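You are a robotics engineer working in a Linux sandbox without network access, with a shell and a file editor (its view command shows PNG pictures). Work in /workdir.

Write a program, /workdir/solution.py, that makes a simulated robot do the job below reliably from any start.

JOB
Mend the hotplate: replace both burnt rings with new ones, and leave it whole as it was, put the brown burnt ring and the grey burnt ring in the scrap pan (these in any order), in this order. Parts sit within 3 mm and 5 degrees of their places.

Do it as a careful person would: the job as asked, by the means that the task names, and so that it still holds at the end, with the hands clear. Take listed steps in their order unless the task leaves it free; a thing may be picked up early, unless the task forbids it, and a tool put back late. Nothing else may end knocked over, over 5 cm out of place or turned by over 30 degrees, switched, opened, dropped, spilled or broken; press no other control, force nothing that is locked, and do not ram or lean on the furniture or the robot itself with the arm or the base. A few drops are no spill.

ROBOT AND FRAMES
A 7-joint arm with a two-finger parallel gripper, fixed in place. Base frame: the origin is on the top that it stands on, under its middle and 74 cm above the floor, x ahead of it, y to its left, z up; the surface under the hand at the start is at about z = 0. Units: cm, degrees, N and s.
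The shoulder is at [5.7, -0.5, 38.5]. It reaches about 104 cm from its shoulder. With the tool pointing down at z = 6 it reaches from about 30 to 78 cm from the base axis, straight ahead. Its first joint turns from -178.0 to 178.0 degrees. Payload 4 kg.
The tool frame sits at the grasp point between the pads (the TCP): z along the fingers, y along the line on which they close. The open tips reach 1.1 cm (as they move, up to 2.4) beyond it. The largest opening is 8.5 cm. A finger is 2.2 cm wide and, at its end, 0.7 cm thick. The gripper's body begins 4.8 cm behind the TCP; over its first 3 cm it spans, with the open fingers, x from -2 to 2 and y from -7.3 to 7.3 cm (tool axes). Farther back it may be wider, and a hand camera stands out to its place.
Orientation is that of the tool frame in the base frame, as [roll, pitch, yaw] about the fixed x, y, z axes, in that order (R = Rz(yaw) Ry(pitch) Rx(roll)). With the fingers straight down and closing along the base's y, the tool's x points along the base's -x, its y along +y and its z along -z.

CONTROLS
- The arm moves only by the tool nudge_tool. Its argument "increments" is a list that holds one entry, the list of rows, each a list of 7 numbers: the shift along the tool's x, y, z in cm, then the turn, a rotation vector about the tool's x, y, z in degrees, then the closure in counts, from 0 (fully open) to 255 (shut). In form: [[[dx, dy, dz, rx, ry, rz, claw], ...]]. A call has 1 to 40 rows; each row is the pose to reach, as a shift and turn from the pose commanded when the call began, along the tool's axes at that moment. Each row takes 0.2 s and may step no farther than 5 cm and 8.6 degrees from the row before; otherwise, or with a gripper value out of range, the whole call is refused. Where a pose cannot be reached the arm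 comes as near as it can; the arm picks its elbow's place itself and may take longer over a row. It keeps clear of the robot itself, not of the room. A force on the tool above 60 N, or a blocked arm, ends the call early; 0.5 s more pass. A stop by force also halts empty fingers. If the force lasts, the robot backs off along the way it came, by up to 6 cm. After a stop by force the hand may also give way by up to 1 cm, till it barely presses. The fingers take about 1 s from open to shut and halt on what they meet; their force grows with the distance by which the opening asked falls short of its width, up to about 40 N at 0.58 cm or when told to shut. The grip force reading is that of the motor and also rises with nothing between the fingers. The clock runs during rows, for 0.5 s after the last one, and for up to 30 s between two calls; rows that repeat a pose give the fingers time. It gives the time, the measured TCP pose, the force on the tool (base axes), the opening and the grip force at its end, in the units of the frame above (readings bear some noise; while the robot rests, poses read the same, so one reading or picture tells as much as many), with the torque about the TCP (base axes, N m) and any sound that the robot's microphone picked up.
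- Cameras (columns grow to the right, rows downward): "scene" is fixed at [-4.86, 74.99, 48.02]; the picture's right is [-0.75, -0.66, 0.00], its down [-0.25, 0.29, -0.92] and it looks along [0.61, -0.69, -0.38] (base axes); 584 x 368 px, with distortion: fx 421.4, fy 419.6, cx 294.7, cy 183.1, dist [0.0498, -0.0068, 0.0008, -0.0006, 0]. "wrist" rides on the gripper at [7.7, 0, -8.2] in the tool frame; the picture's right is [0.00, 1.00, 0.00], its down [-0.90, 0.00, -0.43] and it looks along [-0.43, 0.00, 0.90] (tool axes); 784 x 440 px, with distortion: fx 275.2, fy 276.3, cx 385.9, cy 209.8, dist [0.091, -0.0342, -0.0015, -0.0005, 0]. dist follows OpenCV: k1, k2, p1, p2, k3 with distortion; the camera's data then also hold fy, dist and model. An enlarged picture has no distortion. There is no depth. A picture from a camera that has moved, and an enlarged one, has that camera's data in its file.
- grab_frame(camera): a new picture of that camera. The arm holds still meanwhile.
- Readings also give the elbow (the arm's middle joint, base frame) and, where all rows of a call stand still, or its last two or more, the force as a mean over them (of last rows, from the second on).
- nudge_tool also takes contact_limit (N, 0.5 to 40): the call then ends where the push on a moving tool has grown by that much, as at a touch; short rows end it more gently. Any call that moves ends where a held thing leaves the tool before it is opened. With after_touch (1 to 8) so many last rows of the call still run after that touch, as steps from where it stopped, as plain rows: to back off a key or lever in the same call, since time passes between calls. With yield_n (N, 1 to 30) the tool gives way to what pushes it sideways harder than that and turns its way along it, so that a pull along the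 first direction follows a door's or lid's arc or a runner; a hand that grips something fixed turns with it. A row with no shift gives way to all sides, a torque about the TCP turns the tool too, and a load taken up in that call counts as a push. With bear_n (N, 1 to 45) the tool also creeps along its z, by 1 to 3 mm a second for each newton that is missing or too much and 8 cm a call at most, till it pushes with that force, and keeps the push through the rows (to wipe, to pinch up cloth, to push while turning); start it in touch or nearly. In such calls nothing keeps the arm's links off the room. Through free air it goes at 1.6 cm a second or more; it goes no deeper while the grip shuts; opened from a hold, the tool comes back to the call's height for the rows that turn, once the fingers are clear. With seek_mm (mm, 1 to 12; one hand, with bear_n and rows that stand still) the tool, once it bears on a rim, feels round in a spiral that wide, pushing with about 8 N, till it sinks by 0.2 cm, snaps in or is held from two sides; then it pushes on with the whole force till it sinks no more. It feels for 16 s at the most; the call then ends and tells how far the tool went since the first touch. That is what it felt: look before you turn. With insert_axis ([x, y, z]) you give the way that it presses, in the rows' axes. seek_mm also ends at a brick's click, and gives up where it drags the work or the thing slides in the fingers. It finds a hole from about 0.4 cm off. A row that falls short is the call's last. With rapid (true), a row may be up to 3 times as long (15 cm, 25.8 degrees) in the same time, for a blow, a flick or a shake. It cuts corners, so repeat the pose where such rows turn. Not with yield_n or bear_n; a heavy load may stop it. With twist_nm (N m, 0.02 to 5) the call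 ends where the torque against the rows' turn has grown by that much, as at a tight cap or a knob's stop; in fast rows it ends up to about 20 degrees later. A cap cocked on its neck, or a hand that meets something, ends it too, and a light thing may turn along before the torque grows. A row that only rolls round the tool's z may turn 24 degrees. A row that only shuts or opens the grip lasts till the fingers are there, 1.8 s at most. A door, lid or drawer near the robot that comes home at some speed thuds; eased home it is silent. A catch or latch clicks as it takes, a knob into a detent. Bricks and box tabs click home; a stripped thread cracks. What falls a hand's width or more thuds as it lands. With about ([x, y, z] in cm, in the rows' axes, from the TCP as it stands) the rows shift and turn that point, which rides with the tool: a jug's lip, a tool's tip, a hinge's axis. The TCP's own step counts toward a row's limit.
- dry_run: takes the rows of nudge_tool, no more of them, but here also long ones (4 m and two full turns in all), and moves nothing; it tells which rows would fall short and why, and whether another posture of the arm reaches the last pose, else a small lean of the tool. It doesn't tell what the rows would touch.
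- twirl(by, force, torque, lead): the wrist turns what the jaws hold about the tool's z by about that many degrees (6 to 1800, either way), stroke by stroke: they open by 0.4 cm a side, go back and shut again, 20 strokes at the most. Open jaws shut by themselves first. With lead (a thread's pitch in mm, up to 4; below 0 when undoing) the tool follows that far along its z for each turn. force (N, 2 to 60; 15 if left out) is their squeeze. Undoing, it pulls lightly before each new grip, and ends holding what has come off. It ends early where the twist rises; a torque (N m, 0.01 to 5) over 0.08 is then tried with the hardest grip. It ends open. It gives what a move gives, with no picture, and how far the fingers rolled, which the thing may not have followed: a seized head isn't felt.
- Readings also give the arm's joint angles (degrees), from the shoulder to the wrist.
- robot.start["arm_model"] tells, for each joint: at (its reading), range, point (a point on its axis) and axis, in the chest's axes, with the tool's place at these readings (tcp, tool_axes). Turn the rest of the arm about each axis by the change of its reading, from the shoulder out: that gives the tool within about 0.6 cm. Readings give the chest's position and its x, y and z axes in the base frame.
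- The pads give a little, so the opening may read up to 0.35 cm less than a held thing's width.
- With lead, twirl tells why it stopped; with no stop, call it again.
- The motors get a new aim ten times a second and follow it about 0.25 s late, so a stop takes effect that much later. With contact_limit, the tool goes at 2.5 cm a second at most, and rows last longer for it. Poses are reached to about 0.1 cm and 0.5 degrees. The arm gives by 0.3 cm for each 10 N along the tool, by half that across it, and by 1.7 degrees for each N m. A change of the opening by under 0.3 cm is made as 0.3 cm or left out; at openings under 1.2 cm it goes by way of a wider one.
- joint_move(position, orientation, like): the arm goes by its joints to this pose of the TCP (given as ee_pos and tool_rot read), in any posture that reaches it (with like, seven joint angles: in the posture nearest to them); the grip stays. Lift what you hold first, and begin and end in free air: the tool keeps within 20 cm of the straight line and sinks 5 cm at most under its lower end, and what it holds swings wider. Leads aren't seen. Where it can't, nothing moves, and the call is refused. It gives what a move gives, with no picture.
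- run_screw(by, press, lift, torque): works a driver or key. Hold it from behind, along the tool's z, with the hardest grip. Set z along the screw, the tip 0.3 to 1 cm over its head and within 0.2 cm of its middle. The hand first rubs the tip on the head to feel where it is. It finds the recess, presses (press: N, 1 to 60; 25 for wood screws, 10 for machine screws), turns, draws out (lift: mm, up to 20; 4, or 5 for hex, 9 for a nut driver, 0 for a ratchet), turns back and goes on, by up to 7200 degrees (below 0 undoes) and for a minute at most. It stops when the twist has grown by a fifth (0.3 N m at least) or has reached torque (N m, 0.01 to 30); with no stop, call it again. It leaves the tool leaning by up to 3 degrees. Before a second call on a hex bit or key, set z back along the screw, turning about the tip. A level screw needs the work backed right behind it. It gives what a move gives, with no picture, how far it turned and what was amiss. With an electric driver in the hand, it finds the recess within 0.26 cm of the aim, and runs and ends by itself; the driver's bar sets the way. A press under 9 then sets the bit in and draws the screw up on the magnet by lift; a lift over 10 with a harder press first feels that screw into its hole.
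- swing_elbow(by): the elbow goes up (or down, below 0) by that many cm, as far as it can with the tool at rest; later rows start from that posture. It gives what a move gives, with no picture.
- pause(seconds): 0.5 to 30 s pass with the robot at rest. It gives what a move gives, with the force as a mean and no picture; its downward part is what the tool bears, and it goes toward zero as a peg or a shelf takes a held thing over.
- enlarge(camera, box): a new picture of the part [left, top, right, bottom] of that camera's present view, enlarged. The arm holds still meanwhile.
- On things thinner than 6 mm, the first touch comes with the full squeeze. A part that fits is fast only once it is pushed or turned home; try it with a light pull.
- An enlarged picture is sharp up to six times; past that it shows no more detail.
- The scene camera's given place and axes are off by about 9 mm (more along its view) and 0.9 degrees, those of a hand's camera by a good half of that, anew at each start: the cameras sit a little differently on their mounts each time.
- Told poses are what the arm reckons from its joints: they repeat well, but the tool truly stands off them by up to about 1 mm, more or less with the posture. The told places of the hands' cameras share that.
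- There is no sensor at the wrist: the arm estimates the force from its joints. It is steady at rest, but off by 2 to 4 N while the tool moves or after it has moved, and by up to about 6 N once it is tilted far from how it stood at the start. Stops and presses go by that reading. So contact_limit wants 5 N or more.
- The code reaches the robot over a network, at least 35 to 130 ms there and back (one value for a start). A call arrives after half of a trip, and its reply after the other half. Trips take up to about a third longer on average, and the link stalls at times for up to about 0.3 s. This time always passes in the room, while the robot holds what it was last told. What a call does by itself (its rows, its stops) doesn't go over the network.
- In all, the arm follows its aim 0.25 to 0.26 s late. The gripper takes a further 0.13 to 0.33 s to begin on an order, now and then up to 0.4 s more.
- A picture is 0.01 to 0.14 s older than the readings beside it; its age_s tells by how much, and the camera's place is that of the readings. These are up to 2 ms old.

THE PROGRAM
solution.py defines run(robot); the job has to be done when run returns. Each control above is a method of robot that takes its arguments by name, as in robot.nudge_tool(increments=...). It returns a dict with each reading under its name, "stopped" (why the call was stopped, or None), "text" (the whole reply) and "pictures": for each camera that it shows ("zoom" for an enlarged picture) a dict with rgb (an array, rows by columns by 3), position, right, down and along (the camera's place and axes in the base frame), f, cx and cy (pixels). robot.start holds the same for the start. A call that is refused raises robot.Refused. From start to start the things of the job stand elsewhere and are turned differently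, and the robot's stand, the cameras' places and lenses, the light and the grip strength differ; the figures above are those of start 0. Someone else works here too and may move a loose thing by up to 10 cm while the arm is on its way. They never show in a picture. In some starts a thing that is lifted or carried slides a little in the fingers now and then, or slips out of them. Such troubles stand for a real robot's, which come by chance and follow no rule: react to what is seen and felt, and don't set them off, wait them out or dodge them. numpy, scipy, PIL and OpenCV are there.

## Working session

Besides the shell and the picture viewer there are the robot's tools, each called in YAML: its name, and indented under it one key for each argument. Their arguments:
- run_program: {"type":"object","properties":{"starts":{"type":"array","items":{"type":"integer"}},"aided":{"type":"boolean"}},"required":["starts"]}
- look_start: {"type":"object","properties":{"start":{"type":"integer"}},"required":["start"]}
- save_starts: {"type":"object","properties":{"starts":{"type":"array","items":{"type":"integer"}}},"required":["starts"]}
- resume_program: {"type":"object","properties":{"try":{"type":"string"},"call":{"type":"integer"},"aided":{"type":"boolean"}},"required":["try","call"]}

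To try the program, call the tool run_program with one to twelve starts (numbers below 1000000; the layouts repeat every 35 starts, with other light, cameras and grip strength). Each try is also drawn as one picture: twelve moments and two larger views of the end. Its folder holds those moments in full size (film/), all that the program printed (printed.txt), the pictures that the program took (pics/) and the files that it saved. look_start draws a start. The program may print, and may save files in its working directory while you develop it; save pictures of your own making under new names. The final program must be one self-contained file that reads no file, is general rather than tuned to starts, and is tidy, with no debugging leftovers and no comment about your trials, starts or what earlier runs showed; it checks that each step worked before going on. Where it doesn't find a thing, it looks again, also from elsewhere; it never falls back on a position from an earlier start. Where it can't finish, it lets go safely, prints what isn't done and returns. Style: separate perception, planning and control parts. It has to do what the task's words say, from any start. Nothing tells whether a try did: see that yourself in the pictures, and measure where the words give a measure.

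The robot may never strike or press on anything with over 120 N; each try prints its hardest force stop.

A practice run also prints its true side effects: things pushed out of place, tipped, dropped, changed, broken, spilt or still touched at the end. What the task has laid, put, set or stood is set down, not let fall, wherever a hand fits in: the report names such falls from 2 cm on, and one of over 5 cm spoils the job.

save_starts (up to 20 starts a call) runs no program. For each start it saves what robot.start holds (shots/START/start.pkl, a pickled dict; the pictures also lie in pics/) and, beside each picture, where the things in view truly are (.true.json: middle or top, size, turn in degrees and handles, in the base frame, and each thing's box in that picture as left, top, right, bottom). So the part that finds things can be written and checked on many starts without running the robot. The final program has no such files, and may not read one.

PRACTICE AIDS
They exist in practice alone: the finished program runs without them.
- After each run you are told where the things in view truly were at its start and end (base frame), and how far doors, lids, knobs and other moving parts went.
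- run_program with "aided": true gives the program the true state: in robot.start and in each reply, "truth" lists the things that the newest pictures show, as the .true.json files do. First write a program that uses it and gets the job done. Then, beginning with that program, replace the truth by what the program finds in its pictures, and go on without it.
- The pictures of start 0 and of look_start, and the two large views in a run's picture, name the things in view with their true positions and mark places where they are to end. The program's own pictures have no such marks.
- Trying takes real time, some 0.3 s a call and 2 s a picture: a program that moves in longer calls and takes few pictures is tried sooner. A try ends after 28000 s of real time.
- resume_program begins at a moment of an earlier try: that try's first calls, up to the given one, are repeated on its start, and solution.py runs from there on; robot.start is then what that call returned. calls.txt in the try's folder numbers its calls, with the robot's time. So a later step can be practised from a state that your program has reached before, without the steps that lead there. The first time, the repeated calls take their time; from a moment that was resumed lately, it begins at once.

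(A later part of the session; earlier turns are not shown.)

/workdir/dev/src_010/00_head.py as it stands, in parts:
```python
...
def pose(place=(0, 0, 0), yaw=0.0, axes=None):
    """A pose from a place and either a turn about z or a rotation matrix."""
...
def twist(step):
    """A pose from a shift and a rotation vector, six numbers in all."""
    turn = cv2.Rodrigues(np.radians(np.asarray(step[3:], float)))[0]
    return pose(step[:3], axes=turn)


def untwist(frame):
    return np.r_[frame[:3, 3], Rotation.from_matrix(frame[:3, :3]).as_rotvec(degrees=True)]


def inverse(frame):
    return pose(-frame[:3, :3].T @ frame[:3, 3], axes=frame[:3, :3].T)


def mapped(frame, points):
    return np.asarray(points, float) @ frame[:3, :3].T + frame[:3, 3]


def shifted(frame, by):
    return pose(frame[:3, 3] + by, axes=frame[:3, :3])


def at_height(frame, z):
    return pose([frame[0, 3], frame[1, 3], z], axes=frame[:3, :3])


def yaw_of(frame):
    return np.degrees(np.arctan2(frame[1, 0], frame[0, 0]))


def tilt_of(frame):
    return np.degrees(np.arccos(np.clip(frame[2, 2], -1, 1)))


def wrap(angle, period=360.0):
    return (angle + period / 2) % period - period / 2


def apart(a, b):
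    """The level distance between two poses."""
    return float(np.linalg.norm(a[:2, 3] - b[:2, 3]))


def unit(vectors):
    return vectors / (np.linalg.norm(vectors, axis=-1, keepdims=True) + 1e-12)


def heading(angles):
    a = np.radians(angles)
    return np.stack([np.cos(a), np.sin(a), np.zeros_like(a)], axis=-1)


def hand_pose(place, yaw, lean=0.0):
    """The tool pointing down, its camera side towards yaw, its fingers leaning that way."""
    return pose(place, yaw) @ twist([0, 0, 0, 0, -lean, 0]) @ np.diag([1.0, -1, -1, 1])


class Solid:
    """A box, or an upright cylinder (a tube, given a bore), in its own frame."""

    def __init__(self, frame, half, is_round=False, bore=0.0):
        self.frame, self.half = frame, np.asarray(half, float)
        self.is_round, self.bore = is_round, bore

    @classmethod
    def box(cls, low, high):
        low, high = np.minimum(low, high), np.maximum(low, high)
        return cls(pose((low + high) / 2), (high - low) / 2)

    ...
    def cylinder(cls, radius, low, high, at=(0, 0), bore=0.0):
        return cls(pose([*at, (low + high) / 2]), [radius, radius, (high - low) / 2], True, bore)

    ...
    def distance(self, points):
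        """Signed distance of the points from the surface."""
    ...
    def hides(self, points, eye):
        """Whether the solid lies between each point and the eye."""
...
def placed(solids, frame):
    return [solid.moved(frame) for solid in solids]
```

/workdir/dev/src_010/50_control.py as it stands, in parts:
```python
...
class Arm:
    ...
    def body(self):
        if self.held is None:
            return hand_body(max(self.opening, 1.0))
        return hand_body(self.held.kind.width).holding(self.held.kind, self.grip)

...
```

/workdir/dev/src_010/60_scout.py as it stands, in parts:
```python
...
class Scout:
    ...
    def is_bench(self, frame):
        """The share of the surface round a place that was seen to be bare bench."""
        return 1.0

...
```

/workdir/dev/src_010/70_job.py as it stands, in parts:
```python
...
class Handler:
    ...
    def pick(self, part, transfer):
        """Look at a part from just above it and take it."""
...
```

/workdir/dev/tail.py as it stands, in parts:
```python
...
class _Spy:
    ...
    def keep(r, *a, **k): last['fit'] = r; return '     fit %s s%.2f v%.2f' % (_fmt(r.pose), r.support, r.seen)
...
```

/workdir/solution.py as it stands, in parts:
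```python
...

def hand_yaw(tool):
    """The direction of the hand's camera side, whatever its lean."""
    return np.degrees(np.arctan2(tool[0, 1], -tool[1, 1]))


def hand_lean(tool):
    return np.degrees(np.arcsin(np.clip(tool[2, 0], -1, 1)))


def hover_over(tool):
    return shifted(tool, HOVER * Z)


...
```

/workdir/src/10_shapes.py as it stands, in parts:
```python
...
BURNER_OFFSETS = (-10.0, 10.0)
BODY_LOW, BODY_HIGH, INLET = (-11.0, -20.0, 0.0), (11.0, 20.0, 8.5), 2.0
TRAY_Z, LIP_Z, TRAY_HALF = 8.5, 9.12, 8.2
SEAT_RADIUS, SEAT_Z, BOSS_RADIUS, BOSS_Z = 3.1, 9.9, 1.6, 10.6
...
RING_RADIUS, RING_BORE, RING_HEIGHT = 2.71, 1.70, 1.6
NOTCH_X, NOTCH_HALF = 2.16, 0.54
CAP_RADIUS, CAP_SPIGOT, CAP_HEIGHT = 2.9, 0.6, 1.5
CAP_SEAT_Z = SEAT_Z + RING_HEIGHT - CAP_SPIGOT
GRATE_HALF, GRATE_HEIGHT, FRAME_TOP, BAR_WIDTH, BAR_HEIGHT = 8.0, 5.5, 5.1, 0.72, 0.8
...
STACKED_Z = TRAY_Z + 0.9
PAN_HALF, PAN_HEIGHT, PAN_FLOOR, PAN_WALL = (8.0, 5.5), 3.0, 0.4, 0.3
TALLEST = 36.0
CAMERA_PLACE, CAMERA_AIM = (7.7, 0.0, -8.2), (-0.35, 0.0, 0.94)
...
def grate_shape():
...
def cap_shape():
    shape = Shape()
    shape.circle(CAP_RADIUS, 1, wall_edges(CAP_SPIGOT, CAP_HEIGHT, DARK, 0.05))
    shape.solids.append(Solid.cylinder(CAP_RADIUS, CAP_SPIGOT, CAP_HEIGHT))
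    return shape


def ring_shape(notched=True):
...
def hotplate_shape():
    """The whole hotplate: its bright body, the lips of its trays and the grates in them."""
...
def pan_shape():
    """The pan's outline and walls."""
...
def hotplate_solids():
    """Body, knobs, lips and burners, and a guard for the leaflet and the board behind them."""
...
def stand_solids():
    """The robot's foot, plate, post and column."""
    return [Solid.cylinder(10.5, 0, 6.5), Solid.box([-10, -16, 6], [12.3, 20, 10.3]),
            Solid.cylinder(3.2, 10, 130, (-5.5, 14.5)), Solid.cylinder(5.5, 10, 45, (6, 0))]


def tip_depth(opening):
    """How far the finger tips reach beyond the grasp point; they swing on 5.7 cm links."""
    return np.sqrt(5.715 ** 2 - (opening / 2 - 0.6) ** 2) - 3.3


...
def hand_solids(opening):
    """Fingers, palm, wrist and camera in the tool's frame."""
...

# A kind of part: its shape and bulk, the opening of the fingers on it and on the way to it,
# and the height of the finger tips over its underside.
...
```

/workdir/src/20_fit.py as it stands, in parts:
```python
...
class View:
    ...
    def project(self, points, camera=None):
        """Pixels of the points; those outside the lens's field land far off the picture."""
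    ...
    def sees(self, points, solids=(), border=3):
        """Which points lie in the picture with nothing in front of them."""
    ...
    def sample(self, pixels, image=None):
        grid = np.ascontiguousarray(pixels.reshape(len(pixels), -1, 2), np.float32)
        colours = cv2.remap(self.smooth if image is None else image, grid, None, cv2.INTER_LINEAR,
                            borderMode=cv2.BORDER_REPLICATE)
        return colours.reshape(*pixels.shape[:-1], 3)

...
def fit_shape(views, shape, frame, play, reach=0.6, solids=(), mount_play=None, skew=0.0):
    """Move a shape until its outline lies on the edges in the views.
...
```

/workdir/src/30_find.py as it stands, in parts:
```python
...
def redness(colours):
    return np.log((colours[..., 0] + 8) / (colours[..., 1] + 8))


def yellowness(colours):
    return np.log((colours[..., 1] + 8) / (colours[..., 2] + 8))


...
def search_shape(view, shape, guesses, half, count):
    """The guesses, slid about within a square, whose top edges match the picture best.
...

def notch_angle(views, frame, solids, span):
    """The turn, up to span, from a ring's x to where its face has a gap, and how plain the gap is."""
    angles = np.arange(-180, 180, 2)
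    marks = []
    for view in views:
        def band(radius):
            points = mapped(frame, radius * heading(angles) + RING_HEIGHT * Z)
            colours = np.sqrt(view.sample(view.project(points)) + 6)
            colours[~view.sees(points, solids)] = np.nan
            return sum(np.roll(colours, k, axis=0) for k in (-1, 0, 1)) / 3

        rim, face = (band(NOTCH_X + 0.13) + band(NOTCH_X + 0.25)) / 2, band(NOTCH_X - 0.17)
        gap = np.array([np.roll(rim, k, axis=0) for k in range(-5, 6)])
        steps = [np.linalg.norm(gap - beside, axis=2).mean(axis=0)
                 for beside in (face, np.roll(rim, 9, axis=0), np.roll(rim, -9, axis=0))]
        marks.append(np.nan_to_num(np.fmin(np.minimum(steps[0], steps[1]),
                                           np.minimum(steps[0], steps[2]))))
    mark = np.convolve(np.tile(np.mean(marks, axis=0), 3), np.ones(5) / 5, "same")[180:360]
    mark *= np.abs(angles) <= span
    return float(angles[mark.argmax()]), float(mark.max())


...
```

```bash
cd /workdir && python3 - <<'EOF'
import re
p='src/10_shapes.py'; s=open(p).read()
a=s.index('# A kind of part:')
s=s[:a]+'''# A way to hold a part: how far beside its middle, the opening of the fingers on it and on the way
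# to it, the height of the finger tips over its underside, and the leans that the hand may have.
Hold = namedtuple("Hold", "offset width opening tip leans")
Kind = namedtuple("Kind", "name shape solids radius height holds")

ANY_LEAN = (0, 10, 20, 30, 38, 45, 52, 58, -10, -20, -30, -36)
RING_HOLDS = [Hold(0, 5.2, 7.0, 0.3, ANY_LEAN)] + [Hold(side, 1.3, 2.6, 0.3, (0,)) for side in (-2, 2)]
RING_SOLIDS = [Solid.cylinder(RING_RADIUS, 0, RING_HEIGHT, bore=RING_BORE)]
NEW_RING = Kind("new ring", ring_shape(), RING_SOLIDS, RING_RADIUS, RING_HEIGHT, RING_HOLDS)
BURNT_RING = NEW_RING._replace(name="burnt ring", shape=ring_shape(False))
CAP = Kind("cap", cap_shape(), cap_shape().solids, CAP_RADIUS, CAP_HEIGHT,
           [Hold(0, 5.8, 7.4, 0.3, ANY_LEAN)])
GRATE = Kind("grate", grate_shape(), grate_shape().solids, 11.3, GRATE_HEIGHT,
             [Hold(0, 3.17, 5.5, 4.35, (0,))])
PAN, HOTPLATE = pan_shape(), hotplate_shape()

'''
open(p,'w').write(s)

p='src/30_find.py'; s=open(p).read()
a=s.index('def notch_angle'); 
s=s[:a]+'''def notch_angle(views, frame, solids):
    """The turn from a ring's x to where its face has a gap, and how plain the gap is."""
    angles = np.arange(-180, 180, 2)
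    marks = []
    for view in views:
        def band(radius):
            points = mapped(frame, radius * heading(angles) + RING_HEIGHT * Z)
            colours = np.sqrt(view.sample(view.project(points)) + 6)
            colours[~view.sees(points, solids)] = np.nan
            return sum(np.roll(colours, k, axis=0) for k in (-1, 0, 1)) / 3

        rim, face = (band(NOTCH_X + 0.13) + band(NOTCH_X + 0.25)) / 2, band(NOTCH_X - 0.17)
        gap = np.array([np.roll(rim, k, axis=0) for k in range(-5, 6)])
        steps = [np.linalg.norm(gap - beside, axis=2).mean(axis=0)
                 for beside in (face, np.roll(rim, 9, axis=0), np.roll(rim, -9, axis=0))]
        marks.append(np.nan_to_num(np.fmin(np.minimum(steps[0], steps[1]),
                                           np.minimum(steps[0], steps[2]))))
    mark = np.convolve(np.tile(np.mean(marks, axis=0), 3), np.ones(5) / 5, "same")[180:360]
    return float(angles[mark.argmax()]), float(mark.max())


def fit_notch(views, frame, solids):
    """A new ring's pose, turned to where its notch shows best."""
    turn, plainness = notch_angle(views, frame, solids)
    guesses = [frame] + [frame @ pose(yaw=turn)] * (plainness > 0.5)
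    fits = [fit_shape(views, NEW_RING.shape, guess, [0.1, 0.1, 0, 0, 0, 5], 0.1, solids)
            for guess in guesses]
    return fits[-1].pose if plainness > 2.5 else max(fits, key=lambda fit: fit.support).pose


def plain_shape(kind):
    """A kind's shape, without any notch."""
    return BURNT_RING.shape if kind is NEW_RING else kind.shape


def fit_part(views, kind, frame, play, reach, solids=(), skew=0.0):
    """Fit a part near a pose; a round one keeps its turn."""
    play = np.array(play, float) * [1, 1, 1, 1, 1, kind is GRATE]
    return fit_shape(views, plain_shape(kind), frame, play, reach, solids, skew=skew)


def is_sound(fit):
    return fit.support > 0.7 and fit.seen > 0.3


def fit_flat(views, kind, frame, level, solids):
    """Fit a part that lies flat at a known height."""
    return fit_part(views, kind, pose([*frame[:2, 3], level], yaw_of(frame)),
                    [0.3, 0.3, 0, 0, 0, 3], 0.4, solids)


def refit(views, kind, frame, solids):
    """The pose of a part if it still lies at about that place, height and tilt; else None."""
    if tilt_of(frame) > 0.01:
        fit = fit_part(views, kind, frame, [0.3, 0.3, 0.05, 0.5, 0.5, 3], 0.8, solids)
    else:
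        free = fit_part(views, kind, frame, [0.7, 0.7, 0.5, 8, 8, 5], 1.0, solids)
        fit = fit_flat(views, kind, free.pose, frame[2, 3], solids)
        rise, tilt = (0.3, 1.5) if kind is GRATE else (0.75, 6.0)
        if fit.support < free.support - 0.03 and (abs(free.pose[2, 3] - frame[2, 3]) > rise
                                                  or tilt_of(free.pose) > tilt):
            return None
    if not is_sound(fit):
        return None
    return fit_notch(views, fit.pose, solids) if kind is NEW_RING else fit.pose


def fit_held(view, kind, tool, grip):
    """The pose of a held part, which may have slid along the pads or swung between them."""
    pivot, skew = pose((kind.holds[0].tip + 0.5) * Z), hand_yaw(inverse(grip))
    fits = []
    for swing in np.array([0, 20, -20, 40, -40]) * RING_RADIUS / kind.radius:
        guess = tool @ grip @ pivot @ twist([0, 0, 0, *(swing * grip[1, :3])]) @ inverse(pivot)
        fits.append(fit_part([view], kind, guess, [0.4, 0.1, 0.3, 0, 5, 5], 0.8, skew=skew))
        if fits[0].support > 0.85:
            break
    fit = max(fits, key=lambda fit: fit.support + 0.05 * (fit is fits[0]))
    return fit.pose if is_sound(fit) else None


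def is_brass(views, frame, solids):
    """Whether a ring's face or walls show the yellow of new brass."""
    rim = heading(np.arange(0, 360, 10))
    points = mapped(frame, np.vstack([2.2 * rim + RING_HEIGHT * Z, (RING_RADIUS + 0.02) * rim + 0.8 * Z,
                                      (RING_BORE - 0.02) * rim + 0.8 * Z]))
    solids = list(solids) + placed(RING_SOLIDS, shifted(frame, -0.05 * Z))
    colours = np.vstack([view.colours(points, solids) for view in views])
    return len(colours) > 10 and np.percentile(yellowness(colours) - redness(colours), 80) > 0.23


def ring_guesses(view, middle, half, solids):
    """The poses at which rings seem to lie on the bench within a square, likeliest first."""
    fits = [fit_part([view], NEW_RING, guess, [0.5, 0.5, 0, 0, 0, 0], 0.4, solids)
            for guess in search_shape(view, plain_shape(NEW_RING), [pose([*middle[:2], 0])], half, 8)]
    return [fit.pose for fit in sorted(fits, key=lambda fit: -fit.support) if is_sound(fit)]


def find_part(views, kind, last, half, solids):
    """Fits of the parts of a kind that lie near a pose, at any height and tilt, best first."""
    turns, heights = [np.eye(4)], (0, TRAY_Z, CAP_SEAT_Z, TRAY_Z + GRATE_HEIGHT + 0.5)
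    if kind is GRATE:
        tilts = [0 * X] + list(12 * heading(np.arange(0, 360, 60)))
        turns = [pose(5 * Z) @ twist([0, 0, 0, *tilt]) @ pose(-5 * Z, yaw)
                 for yaw in range(-44, 46, 4) for tilt in tilts]
        heights = (TRAY_Z + 0.5, TRAY_Z + 2.5) + (0,) * (half > 12)
    guesses = [guess for view in views for z in heights for guess in search_shape(
        view, plain_shape(kind), [pose([*last[:2, 3], z], yaw_of(last)) @ turn for turn in turns],
        half + kind.radius, 5)]
    fits = [fit_part(views, kind, guess, [1, 1, 1, 12, 12, 5], 1.2, solids) for guess in guesses]
    fits = [fit_part(views, kind, fit.pose, [1, 1, 1, 12, 12, 5], 0.5, solids)
            for fit in fits if fit.support > 0.5]
    return sorted((fit for fit in fits if is_sound(fit) and (
        kind in (CAP, GRATE) or is_brass(views, fit.pose, solids) == (kind is NEW_RING))),
                  key=lambda fit: -fit.support)


def resting_pose(views, kind, fit, levels, solids):
    """A found part's pose: flat on the nearest of the levels, unless the views speak against that."""
    level = min(levels, key=lambda z: abs(z - fit.pose[2, 3]))
    flat = fit_flat(views, kind, fit.pose, level, solids)
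    frame = flat.pose if flat.support > fit.support - 0.04 else fit.pose
    return fit_notch(views, frame, solids) if kind is NEW_RING else frame


def bench_colour(view, hotplate, solids):
    """The usual colour of the bench round the hotplate, or None where too little of it shows."""
    points = np.array([[x, y, 0] for x in range(-12, 17, 2) for y in range(-28, 29, 2)
                       if x > 13 or abs(y) > 22])
    colours = view.colours(mapped(hotplate, points), solids)
    return np.median(colours, axis=0) if len(colours) > 20 else None


def bench_share(views, place, radius, solids):
    """How much of a disc has the bench's colour in one of the views, given with that colour."""
    ticks = np.linspace(-radius, radius, 9)
    points = place + np.array([[x, y, 0] for x in ticks for y in ticks if np.hypot(x, y) <= radius])
    wood = np.zeros(len(points), bool)
    for view, colour in views:
        seen = view.sample(view.project(points))
        wood |= (view.sees(points, solids) & (np.abs(yellowness(seen) - yellowness(colour)) < 0.13)
                 & (np.abs(redness(seen) - redness(colour)) < 0.2))
    return float(wood.mean())


'''
open(p,'w').write(s)

p='src/00_head.py'; s=open(p).read()
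s=s.replace('''class Solid:
    """A box''','''def hand_yaw(tool):
    """The direction of the hand's camera side, whatever its lean."""
    return np.degrees(np.arctan2(tool[0, 1], -tool[1, 1]))


def is_near(a, b, shift, turn):
    miss = untwist(inverse(a) @ b)
    return np.linalg.norm(miss[:3]) < shift and np.linalg.norm(miss[3:]) < turn


class Solid:
    """A box''')
open(p,'w').write(s)
EOF
cat > src/40_plan.py <<'EOF'
# ----------------------------------------------------------------------------
# Planning: what stands where
# ----------------------------------------------------------------------------

BURNERS = (0, 1)
SEAT_HEIGHTS = {BURNT_RING.name: SEAT_Z, NEW_RING.name: SEAT_Z, CAP.name: CAP_SEAT_Z,
                GRATE.name: TRAY_Z}


class Part:
    """A loose part: its pose when last known, and the burner that it belongs to, if any.

    It is astray while its pose is unknown, and fallen till it has been set down again.
    """

    def __init__(self, kind, frame, burner=None):
        self.kind, self.pose, self.burner = kind, frame, burner
        self.astray = self.fallen = False

    @property
    def middle(self):
        return mapped(self.pose, self.kind.height / 2 * Z)


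class Layout:
    """All that is known to stand on the bench."""

    def __init__(self):
        self.hotplate, self.pan, self.parts = None, None, []

    def of(self, *kinds):
        return [part for part in self.parts if any(part.kind is kind for kind in kinds)]

    def others(self, part):
        return [other for other in self.parts if other is not part and not other.astray]

    def solids(self, without=None, pan=True):
        if self.hotplate is None:
            return stand_solids() + [Solid.box([-150, -150, 0], [150, 150, TALLEST])]
        solids = stand_solids() + placed(hotplate_solids(), self.hotplate)
        if pan and self.pan is not None:
            solids += placed(PAN.solids, self.pan)
        for part in self.others(without):
            solids += placed(part.kind.solids, part.pose)
        return solids

    def seat(self, burner, kind):
        """Where a part of that kind belongs on a burner."""
        return self.hotplate @ pose([0, BURNER_OFFSETS[burner], SEAT_HEIGHTS[kind.name]])

    def burner_at(self, frame):
        """The burner on whose half of the hotplate a place lies, or None."""
        x, y, z = mapped(inverse(self.hotplate), frame[:3, 3])
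        on_top = abs(x) < BODY_HIGH[0] + 1 and abs(y) < BODY_HIGH[1] + 1 and z > TRAY_Z - 2
        return int(y > 0) if on_top else None

    def is_seated(self, part):
        burner = self.burner_at(part.pose)
        if burner is None or part.fallen or part.burner not in (None, burner):
            return False
        seat = self.seat(burner, part.kind)
        return is_near(part.pose, seat, 0.33, 4.0 if part.kind in (NEW_RING, GRATE) else 180)

    def seated(self, burner, kind):
        """The part of a kind that sits in its place on a burner, or None."""
        return next((part for part in self.of(kind)
                     if self.burner_at(part.pose) == burner and self.is_seated(part)), None)

    def in_pan(self, frame):
        x, y, z = mapped(inverse(self.pan), frame[:3, 3])
        return abs(x) < PAN_HALF[0] - 2 and abs(y) < PAN_HALF[1] - 2 and z < 1.5

    def levels(self, kind, frame):
        """The heights at which a part may lie flat near a place."""
        if self.burner_at(frame) is None:
            return [PAN_FLOOR if self.in_pan(frame) else 0.0]
        if kind is GRATE:
            return [TRAY_Z, STACKED_Z]
        return [TRAY_Z - CAP_SPIGOT * 0, SEAT_HEIGHTS[kind.name]]

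    def lanes(self, start, end):
        """Points to carry a small part by, so that it could hardly fall onto a grate; best first."""
        ends = mapped(inverse(self.hotplate), [start[:3, 3], end[:3, 3]])
        front = [mapped(self.hotplate, [BODY_HIGH[0] + 5.5, y, 0]) for y in np.clip(ends[:, 1], -22, 22)]

        def cost(via):
            points = polyline([start[:3, 3], *via, end[:3, 3]], 60) * [1, 1, 0]
            over = sum(np.abs(mapped(inverse(at_height(grate.pose, 0)), points)).max(axis=1)
                       < GRATE_HALF + 2.5 for grate in self.of(GRATE)) > 0
            return np.linalg.norm(np.diff(points, axis=0), axis=1).sum() * (1 + 4 * over.mean())

        options = sorted(([], front[:1], front[1:], front), key=cost)
        return list(itertools.takewhile(len, options))


# ----------------------------------------------------------------------------
# Planning: room and reach
# ----------------------------------------------------------------------------

FULL_OPENING, RELEASE_GAP = 8.5, 0.8
HOVER, BACK_OFF = 3.8, 5.0


def surface_points(solids, spacing):
    rows = []
    for solid in solids:
        ticks = [np.linspace(-h, h, max(int(np.ceil(2 * h / spacing)) + 1, 2)) for h in solid.half]
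        if solid.is_round:
            rim = solid.half[0] * heading(np.linspace(0, 360, 3 * len(ticks[0]), endpoint=False))
            points = np.concatenate([rim + z * Z for z in ticks[2]])
        else:
            points = np.array(list(itertools.product(*ticks)))
            points = points[np.isclose(np.abs(points), solid.half).any(axis=1)]
        rows.append(mapped(solid.frame, points))
    return np.concatenate(rows)


def meets(kind, frame, other):
    """Whether a part would meet another as it is lowered to a pose or lifted from it."""
    points = surface_points(placed(kind.solids, frame), 0.6)
    points = np.concatenate([points + rise * Z for rise in np.arange(0.5, HOVER, 0.8)])
    return any(solid.distance(points).min() < 0.25 for solid in placed(other.kind.solids, other.pose))


class Body:
    """Points that move with the tool, each with the gap that it has to keep."""

    def __init__(self, points, gaps):
        self.points, self.gaps = points, gaps

    def holding(self, kind, grip):
        points = surface_points(placed(kind.solids, grip), 0.6)
        return Body(np.vstack([self.points, points]), np.r_[self.gaps, np.full(len(points), 0.5)])

    def clearance(self, tool, solids):
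        """By how much the body keeps its gaps from the bench and the solids, up to 3 cm."""
        points = mapped(tool, self.points)
        least = min((points[:, 2] - self.gaps).min(), 3.0)
        low, high = points.min(axis=0) - 4, points.max(axis=0) + 4
        for solid in solids:
            extent = np.abs(solid.frame[:3, :3]) @ solid.half
            if least > -1 and ((solid.frame[:3, 3] + extent > low)
                               & (solid.frame[:3, 3] - extent < high)).all():
                near = (np.abs(points - solid.frame[:3, 3]) < extent + 4).all(axis=1)
                if near.any():
                    least = min(least, (solid.distance(points[near]) - self.gaps[near]).min())
        return least


@functools.lru_cache(maxsize=None)
def hand_body(opening):
    """The hand; the farther from the finger tips, the wider the gap that it keeps."""
    points = np.concatenate([surface_points([solid], 0.4 if solid.frame[2, 3] > -2 else 1.5)
                             for solid in hand_solids(opening)])
    return Body(points, np.clip(0.08 * (tip_depth(opening) - points[:, 2]), 0, 1.5) + 0.12)


class Reach:
    """A quick measure of how well the arm reaches a pose, from the lengths of its links."""

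    def __init__(self, start):
        model = start["arm_model"]
        points = np.array(model["point"]) + start["chest position"]
        self.shoulder = np.r_[points[0, :2], points[1, 2]]
        upper, lower = (np.linalg.norm(points[i] - points[i + 2]) for i in (1, 3))
        self.hand = np.linalg.norm(np.array(model["point"][5]) - model["tcp"])
        self.near, self.far = (np.sqrt(upper ** 2 + lower ** 2 + 2 * upper * lower * np.cos(bend))
                               for bend in np.radians(model["range"][3][::-1]))

    def wrist(self, tool):
        return tool[:3, 3] - self.hand * tool[:3, 2] - self.shoulder

    def bearing(self, tool):
        x, y, _ = self.wrist(tool)
        return np.degrees(np.arctan2(y, x))

    def roll(self, tool):
        """About the last joint's angle, near 0 with the camera on the side away from the robot."""
        return wrap(hand_yaw(tool) - self.bearing(tool) - 20)

    def strain(self, *tools):
        """0 for easy poses, more near the arm's limits, infinite beyond them."""
        worst = 0.0
        for tool in tools:
            wrist = self.wrist(tool)
            span, roll = np.linalg.norm(wrist), abs(self.roll(tool))
            slack = min(span - self.near, self.far - span, np.linalg.norm(wrist[:2]) - 18)
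            if slack < 0.8 or roll > 155:
                return np.inf
            worst = max(worst, max(4 - slack, 0) + max(roll - 100, 0) / 25)
        return worst


def hover_over(tool):
    return shifted(tool, HOVER * Z)


def stand_off(tool):
    """Where the empty hand comes from and goes to: up a little, then back along its fingers."""
    return shifted(tool, HOVER * Z - BACK_OFF * tool[:3, 2])


# ----------------------------------------------------------------------------
# Planning: viewpoints and paths
# ----------------------------------------------------------------------------

def viewpoints(target, distance, reach, solids, now):
    """Tool poses from which the hand's camera sees a place well, each from a new side."""
    options, used = [], []
    for yaw, lean, farther in itertools.product(hand_yaw(now) + np.arange(0, 360, 30),
                                                (0, 15, 30, 45, -15, -30), (1.0, 1.5)):
        tool = hand_pose(target, yaw, lean)
        tool = shifted(tool, -farther * distance * tool[:3, 2])
        aim = mapped(tool, CAMERA_PLACE + (farther * distance + 9) * unit(np.array(CAMERA_AIM)))
        tool = shifted(tool, (target - aim) * [1, 1, 0])
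        turn = abs(reach.roll(tool) - reach.roll(now))
        options.append((reach.strain(tool) + abs(lean - 15) / 15 + turn / 90 + 3 * farther, tool))
    around = np.vstack([target, target + 3 * heading(np.arange(0, 360, 60))])
    for cost, tool in sorted(options, key=lambda option: option[0]):
        eye = mapped(tool, CAMERA_PLACE)
        if (np.isfinite(cost) and all(abs(wrap(hand_yaw(tool) - yaw)) > 50 for yaw in used)
                and hand_body(FULL_OPENING).clearance(tool, solids) > 1.5
                and not any(solid.hides(around, eye).any() for solid in solids
                            if solid.half.min() > 1.5 and solid.distance(around).min() > 0.3)):
            used.append(hand_yaw(tool))
            yield tool


def polyline(corners, count):
    """Evenly spaced points along a line through the corners, both ends among them."""
    corners = np.array(corners)
    along = np.r_[0, np.cumsum(np.linalg.norm(np.diff(corners, axis=0), axis=1) + 1e-9)]
    return np.stack([np.interp(np.linspace(0, along[-1], count + 1), along, column)
                     for column in corners.T], axis=1)


def round_base(start, end, reach):
    """Points on the arc about the robot that leads from one pose to another."""
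    ends = np.array([start[:2, 3], end[:2, 3]]) - reach.shoulder[:2]
    bearings = np.linspace(*np.degrees(np.arctan2(ends[:, 1], ends[:, 0])), 7)
    radii = np.linspace(*np.linalg.norm(ends, axis=1), 7)
    return list(reach.shoulder + radii[1:-1, None] * heading(bearings[1:-1]))


def sweep(start, end, reach, via=()):
    """Poses at small steps from one tool pose to another, turning the way that the wrist can."""
    turn = reach.roll(end) - reach.roll(start) + reach.bearing(end) - reach.bearing(start)
    if abs(wrap(turn)) < 20:
        turn = wrap(turn)
    rest = untwist(inverse(start) @ pose(yaw=-turn) @ end)[3:]
    corners = np.array([start[:3, 3], *via, end[:3, 3]])
    count = 1 + int(max(np.linalg.norm(np.diff(corners[:, :2], axis=0), axis=1).sum() / 0.5,
                        np.linalg.norm(corners[-1] - corners[0]) / 0.5,
                        np.hypot(abs(turn) + abs(rest[2]), np.linalg.norm(rest[:2]))))
    places = np.c_[polyline(corners[:, :2], count), np.linspace(start[2, 3], end[2, 3], count + 1)]
    return [pose(place, axes=(pose(yaw=t * turn) @ start @ twist(np.r_[0, 0, 0, t * rest]))[:3, :3])
            for t, place in zip(np.linspace(0, 1, count + 1)[1:], places[1:])]


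def routes(start, end, body, solids, reach, lanes=()):
    """Paths that keep clear of everything, each with legs up, across and down.

    They run along the lanes, straight or round the robot, as low as can be and then higher.
    """
    gap = min(1.0, body.clearance(start, solids) - 0.1, body.clearance(end, solids) - 0.1)
    low, high = sorted((start[2, 3], end[2, 3]))
    vias = [*lanes, []] + [round_base(start, end, reach)] * (apart(start, end) > 12)
    for rises in ((low - high, 0, 1.2, 2.5, 4, 6, 8, 11), (14, 19, 25, 32)):
        for via in vias:
            for height in high + np.array(rises):
                up, down = (at_height(tool, max(height, tool[2, 3])) for tool in (start, end))
                legs = [sweep(start, up, reach)] if height > start[2, 3] + 0.01 else []
                legs += [sweep(up, down, reach, via)]
                legs += [sweep(down, end, reach)] if height > end[2, 3] + 0.01 else []
                path = sum(legs, [])
                middle = len(path) // 2
                if all(body.clearance(tool, solids) > gap for tool in path[middle::-3] + path[middle::3]):
                    yield legs
                    break


# ----------------------------------------------------------------------------
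# Planning: grasps and places
# ----------------------------------------------------------------------------

# A hold on a part, the part's pose in the tool's frame, and the opening on the way in.
Grasp = namedtuple("Grasp", "hold grip opening")


def grasp_poses(kind, frame):
    """Holds and tool poses that would grip a part, each with a cost for its awkwardness.

    A grate is gripped in the angles between its spokes, which centres it.  A round part is
    gripped across its middle, from any side and with the hand leaning as need be; where there is
    no room for that, a ring is gripped by its wall.  The pads keep off a new ring's notch.
    """
    for hold in kind.holds:
        depth = tip_depth(hold.width)
        if kind is GRATE:
            for yaw, higher in itertools.product(range(45, 360, 90), (0, 0.2, 0.42)):
                yield 5 * higher, hold, frame @ hand_pose((hold.tip + higher + depth) * Z, yaw)
            continue
        foot = mapped(frame, 0.8 * Z) - 0.8 * Z
        for turn, lean, higher in itertools.product(range(0, 360, 15), hold.leans, (0, 0.5)):
            yaw, sine = yaw_of(frame) + turn, np.sin(np.radians(lean))
            tool = hand_pose(foot + 0.8 * sine * heading(yaw) + hold.offset * heading(yaw + 90)
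                             + (hold.tip + higher + 1.1 * abs(sine)) * Z, yaw, lean)
            cost = abs(lean) / 12 + 6 * higher + 2.5 * abs(hold.offset)
            if kind is NEW_RING:
                cost += 1.5 * np.sin(np.radians(turn)) ** 4 + 3 * (abs(wrap(turn - 90, 180)) == 15)
            if tilt_of(frame) > 4:
                cost += 30 * abs(tool[:3, 1] @ frame[:3, 2])
            yield cost, hold, shifted(tool, -depth * tool[:3, 2])


def squared(grip, hold):
    """A part's pose in the tool's frame once the pads have centred and squared it."""
    axis = unit(grip[:3, 2] * [1, 0, 1])
    turn = twist(np.r_[0, 0, 0, np.degrees(np.cross(grip[:3, 2], axis))])
    return pose([grip[0, 3], hold.offset, grip[2, 3]], axes=(turn @ grip)[:3, :3])


def any_turn(places):
    """Goals for a round part whose turn does not matter."""
    return [(cost, frame @ pose(yaw=yaw)) for cost, frame in places for yaw in range(0, 360, 15)]


class Planner:
    """Chooses how to move one part among all the rest; goals are poses with their costs."""

    def __init__(self, layout, reach, part):
        self.layout, self.reach, self.part, self.kind = layout, reach, part, part.kind
        self.solids, self.known = layout.solids(without=part), {}

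    def has_room(self, tool, opening):
        """Whether the hand, open that far, can come to a pose and leave it."""
        key = (opening, *np.rint(20 * tool[:3]).astype(int).flat)
        if key not in self.known:
            self.known[key] = all(hand_body(opening).clearance(at, self.solids) >= 0 for at in (
                tool, hover_over(tool), shifted(tool, HOVER / 2 * Z), stand_off(tool)))
        return self.known[key]

    def placings(self, hold, grip, goals, now):
        """The goals at which the part, held that way, can be let go; handiest first."""
        reach, options = self.reach, []
        for cost, goal in goals:
            tool = goal @ inverse(grip)
            cost += reach.strain(tool, stand_off(tool)) + abs(reach.roll(tool) - reach.roll(now)) / 180
            if np.isfinite(cost):
                options.append((cost, goal, tool))
        for cost, goal, tool in sorted(options, key=lambda option: option[0]):
            if self.has_room(tool, hold.width + RELEASE_GAP):
                yield cost, goal

    def transfers(self, start, goals, now):
        """Grasps that fit the part at a pose and at one of the goals, with it; handiest first."""
        reach, picks, ready = self.reach, [], []
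        for cost, hold, tool in grasp_poses(self.kind, start) if goals else ():
            cost += reach.strain(tool, stand_off(tool)) + abs(reach.roll(tool) - reach.roll(now)) / 270
            if np.isfinite(cost):
                picks.append((cost, hold, tool))
        for cost, hold, tool in sorted(picks, key=lambda pick: pick[0]) + [(np.inf, None, None)]:
            ready.sort(key=lambda option: option[0])
            while ready and ready[0][0] <= cost + 0.5:
                yield ready.pop(0)[1:]
            if tool is not None and self.has_room(tool, hold.width + RELEASE_GAP):
                grip, wide = inverse(tool) @ start, self.has_room(tool, hold.opening)
                grasp = Grasp(hold, grip, hold.opening if wide else hold.width + RELEASE_GAP)
                for more, goal in itertools.islice(
                        self.placings(hold, squared(grip, hold), goals, tool), 1):
                    ready.append((cost + more + 0.5 * (not wide), grasp, goal))

    def stopovers(self, places, onward, now):
        """For one place after another, the poses there from which the part can go on to a goal."""
        for cost, place in places:
            goals = any_turn([(cost, place)])
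            if self.kind is not BURNT_RING:
                back = self.transfers(onward[0][1], goals, now)
                yield [(0.1 * k, goal) for k, (_, goal) in enumerate(itertools.islice(back, 12))]
            elif any(self.transfers(place, onward, now)):
                yield goals

    def is_free(self, frame):
        """Whether a place is another than the part's own, and clear of the other parts."""
        return apart(frame, self.part.pose) > 1 and not any(
            meets(self.kind, frame, other) for other in self.layout.others(self.part))

    def tray_places(self, burner):
        """Where a cap can rest: in the corners of its tray, best the outer ones."""
        outward, middle = np.sign(BURNER_OFFSETS[burner]), self.layout.seat(burner, GRATE)
        places = [(1.5 * (side != outward) + 0.3 * (front < 0) + 0.3 * (x < y),
                   middle @ pose([front * x, side * y, 0]))
                  for front in (-1, 1) for side in (-1, 1) for x, y in ((5.0, 3.8), (3.8, 5.0))]
        return [(cost, frame) for cost, frame in places if self.is_free(frame)]

    def bench_places(self, bound_for, is_bench):
        """Free places on the bench round the hotplate, well apart, best near the part's next one."""
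        layout, reach, options = self.layout, self.reach, []
        taken = [other.pose for other in layout.others(self.part) if layout.burner_at(other.pose) is None]
        for x, y in itertools.product(np.arange(-8, 18, 2.5), np.arange(-40, 41, 2.5)):
            frame = layout.hotplate @ pose([x, y, 0])
            middle = mapped(frame, 2 * Z)
            room = min(solid.distance(middle) for solid in self.solids) - self.kind.radius
            strain = reach.strain(stand_off(hand_pose(middle, reach.bearing(frame), 10)))
            if (room > 2.2 and np.isfinite(strain) and not layout.in_pan(frame)
                    and apart(at_height(frame, 0), self.part.pose) > 2
                    and all(apart(frame, other) > 9.5 for other in taken)):
                options.append((apart(frame, self.part.pose) / 60 + apart(frame, bound_for) / 15 + strain
                                + max(6 - room, 0) / 3 + 4 * (1 - is_bench(frame)), frame))
        places = []
        for cost, frame in sorted(options, key=lambda option: option[0]):
            if all(apart(frame, other) > 3 for _, other in places):
                places.append((cost, frame))
        return places[:16]

    def pan_places(self):
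        """Places in the pan that are clear of what lies there; the far end is filled first."""
        layout, robot, places = self.layout, pose(self.reach.shoulder), []
        others = [other.pose for other in layout.others(self.part) if layout.in_pan(other.pose)]
        for x, y in itertools.product(np.arange(-4.5, 4.6, 0.75), (0, -1.7, 1.7)):
            frame = layout.pan @ pose([x, y, PAN_FLOOR])
            if others:
                gap = min(apart(frame, other) for other in others) - 2 * RING_RADIUS
                if gap > 0.4:
                    places.append((abs(gap - 1.2) + abs(y), frame))
            elif abs(x) > 2:
                nearer = apart(frame, robot) < apart(layout.pan, robot)
                places.append((abs(abs(x) - 3) + abs(y) + 3 * nearer, frame))
        return places


# ----------------------------------------------------------------------------
# Planning: which move is due
# ----------------------------------------------------------------------------

# A part and its goals; failing these, it rests on the bench on its way to the onward ones.
Move = namedtuple("Move", "part goals onward")


class Agenda:
    """Tells from the layout alone what is to be moved next, so that any mishap is made good."""

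    def __init__(self, layout, reach):
        self.layout, self.reach = layout, reach

    def open_burner(self):
        """The first burner that still lacks its new ring or its cap, or None."""
        return next((burner for burner in BURNERS
                     if not all(self.layout.seated(burner, kind) for kind in (NEW_RING, CAP))), None)

    def final_goals(self, part):
        layout = self.layout
        if part.kind is BURNT_RING:
            return any_turn(Planner(layout, self.reach, part).pan_places())
        if part.burner is not None:
            return [(0.0, layout.seat(part.burner, part.kind))]
        return [(0.0, layout.seat(burner, NEW_RING)) for burner in BURNERS
                if layout.seated(burner, NEW_RING) in (None, part)][:1]

    def stack_goals(self, grate):
        """Where a grate can rest: crosswise on its neighbour."""
        below = at_height(self.layout.seat(1 - grate.burner, GRATE), STACKED_Z)
        return [(0.0, below @ pose(yaw=yaw)) for yaw in (-45, 45)]

    def onto_goal(self, part):
        goals = self.final_goals(part)
        return Move(part, goals, [] if part.kind is GRATE else goals)

    def aside(self, part):
        """A cap goes into a corner of its open tray, any other small part to the bench."""
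        burner, goals = self.layout.burner_at(part.pose), []
        if part.kind is CAP and burner == part.burner == self.open_burner() and not self.uncover(burner):
            goals = any_turn(Planner(self.layout, self.reach, part).tray_places(burner))
        return Move(part, goals, self.final_goals(part))

    def loose_grates(self):
        """The grates that are not in their places, the upper one first."""
        return sorted((grate for grate in self.layout.of(GRATE) if not self.layout.is_seated(grate)),
                      key=lambda grate: -grate.middle[2])

    def uncover(self, burner):
        """The next move towards having a burner's grate on the other one; None once it is there."""
        if not self.layout.seated(1 - burner, GRATE):
            return self.onto_goal(self.loose_grates()[0])
        grate = self.layout.of(GRATE)[burner]
        goals = self.stack_goals(grate)
        if any(is_near(grate.pose, goal, 1.5, 10) for _, goal in goals):
            return None
        return Move(grate, goals, [])

    def obstacle_move(self, move):
        """The move that has to come before another, or None."""
        layout, part = self.layout, move.part
        goal = [frame for _, frame in move.goals[:1] if layout.burner_at(frame) is not None]
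        for frame in [part.pose] + goal if part.kind is not GRATE else []:
            burner = layout.burner_at(frame)
            if burner is not None and frame[2, 3] < TRAY_Z + 4 and self.uncover(burner):
                return self.uncover(burner)
        for other in sorted(layout.others(part), key=lambda other: -other.middle[2]):
            frames = goal + [part.pose] * bool(other.middle[2] > part.middle[2] + 0.3)
            if other.kind is not GRATE and any(meets(part.kind, frame, other) for frame in frames):
                return self.aside(other)
        return None

    def cleared(self, move):
        for _ in range(4):
            earlier = self.obstacle_move(move)
            if earlier is None:
                break
            move = earlier
        return move

    def mending(self):
        """The moves, of which one is due to mend the hotplate; none once it is whole."""
        layout, burner = self.layout, self.open_burner()
        for part in sorted(layout.of(BURNT_RING, NEW_RING, CAP), key=lambda part: -part.middle[2]):
            at, seated = layout.burner_at(part.pose), layout.is_seated(part)
            if at is not None and (part.kind is BURNT_RING if at == burner else not seated):
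                return [self.cleared(self.aside(part))]
        if burner is None:
            parts = self.loose_grates()[:1]
        elif layout.seated(burner, NEW_RING):
            parts = [layout.of(CAP)[burner]]
        else:
            parts = sorted((ring for ring in layout.of(NEW_RING) if not layout.is_seated(ring)),
                           key=lambda ring: apart(ring.pose, layout.seat(burner, NEW_RING)))
        return [self.cleared(self.onto_goal(part)) for part in parts]

    def unscrapped(self):
        """The burnt rings that have not been set down in the pan, the nearer one first."""
        layout = self.layout
        return sorted((ring for ring in layout.of(BURNT_RING)
                       if ring.fallen or not layout.in_pan(ring.pose)),
                      key=lambda ring: apart(ring.pose, layout.pan))

    def scrapping(self):
        """The moves, of which one is due to finish the whole job; none once it is done."""
        return self.mending() or [self.cleared(self.onto_goal(ring)) for ring in self.unscrapped()]


EOF
sed -i 's/return \[TRAY_Z - CAP_SPIGOT \* 0, SEAT_HEIGHTS\[kind.name\]\]/return [TRAY_Z, SEAT_HEIGHTS[kind.name]]/' src/40_plan.py
```

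```text
(no output)
```

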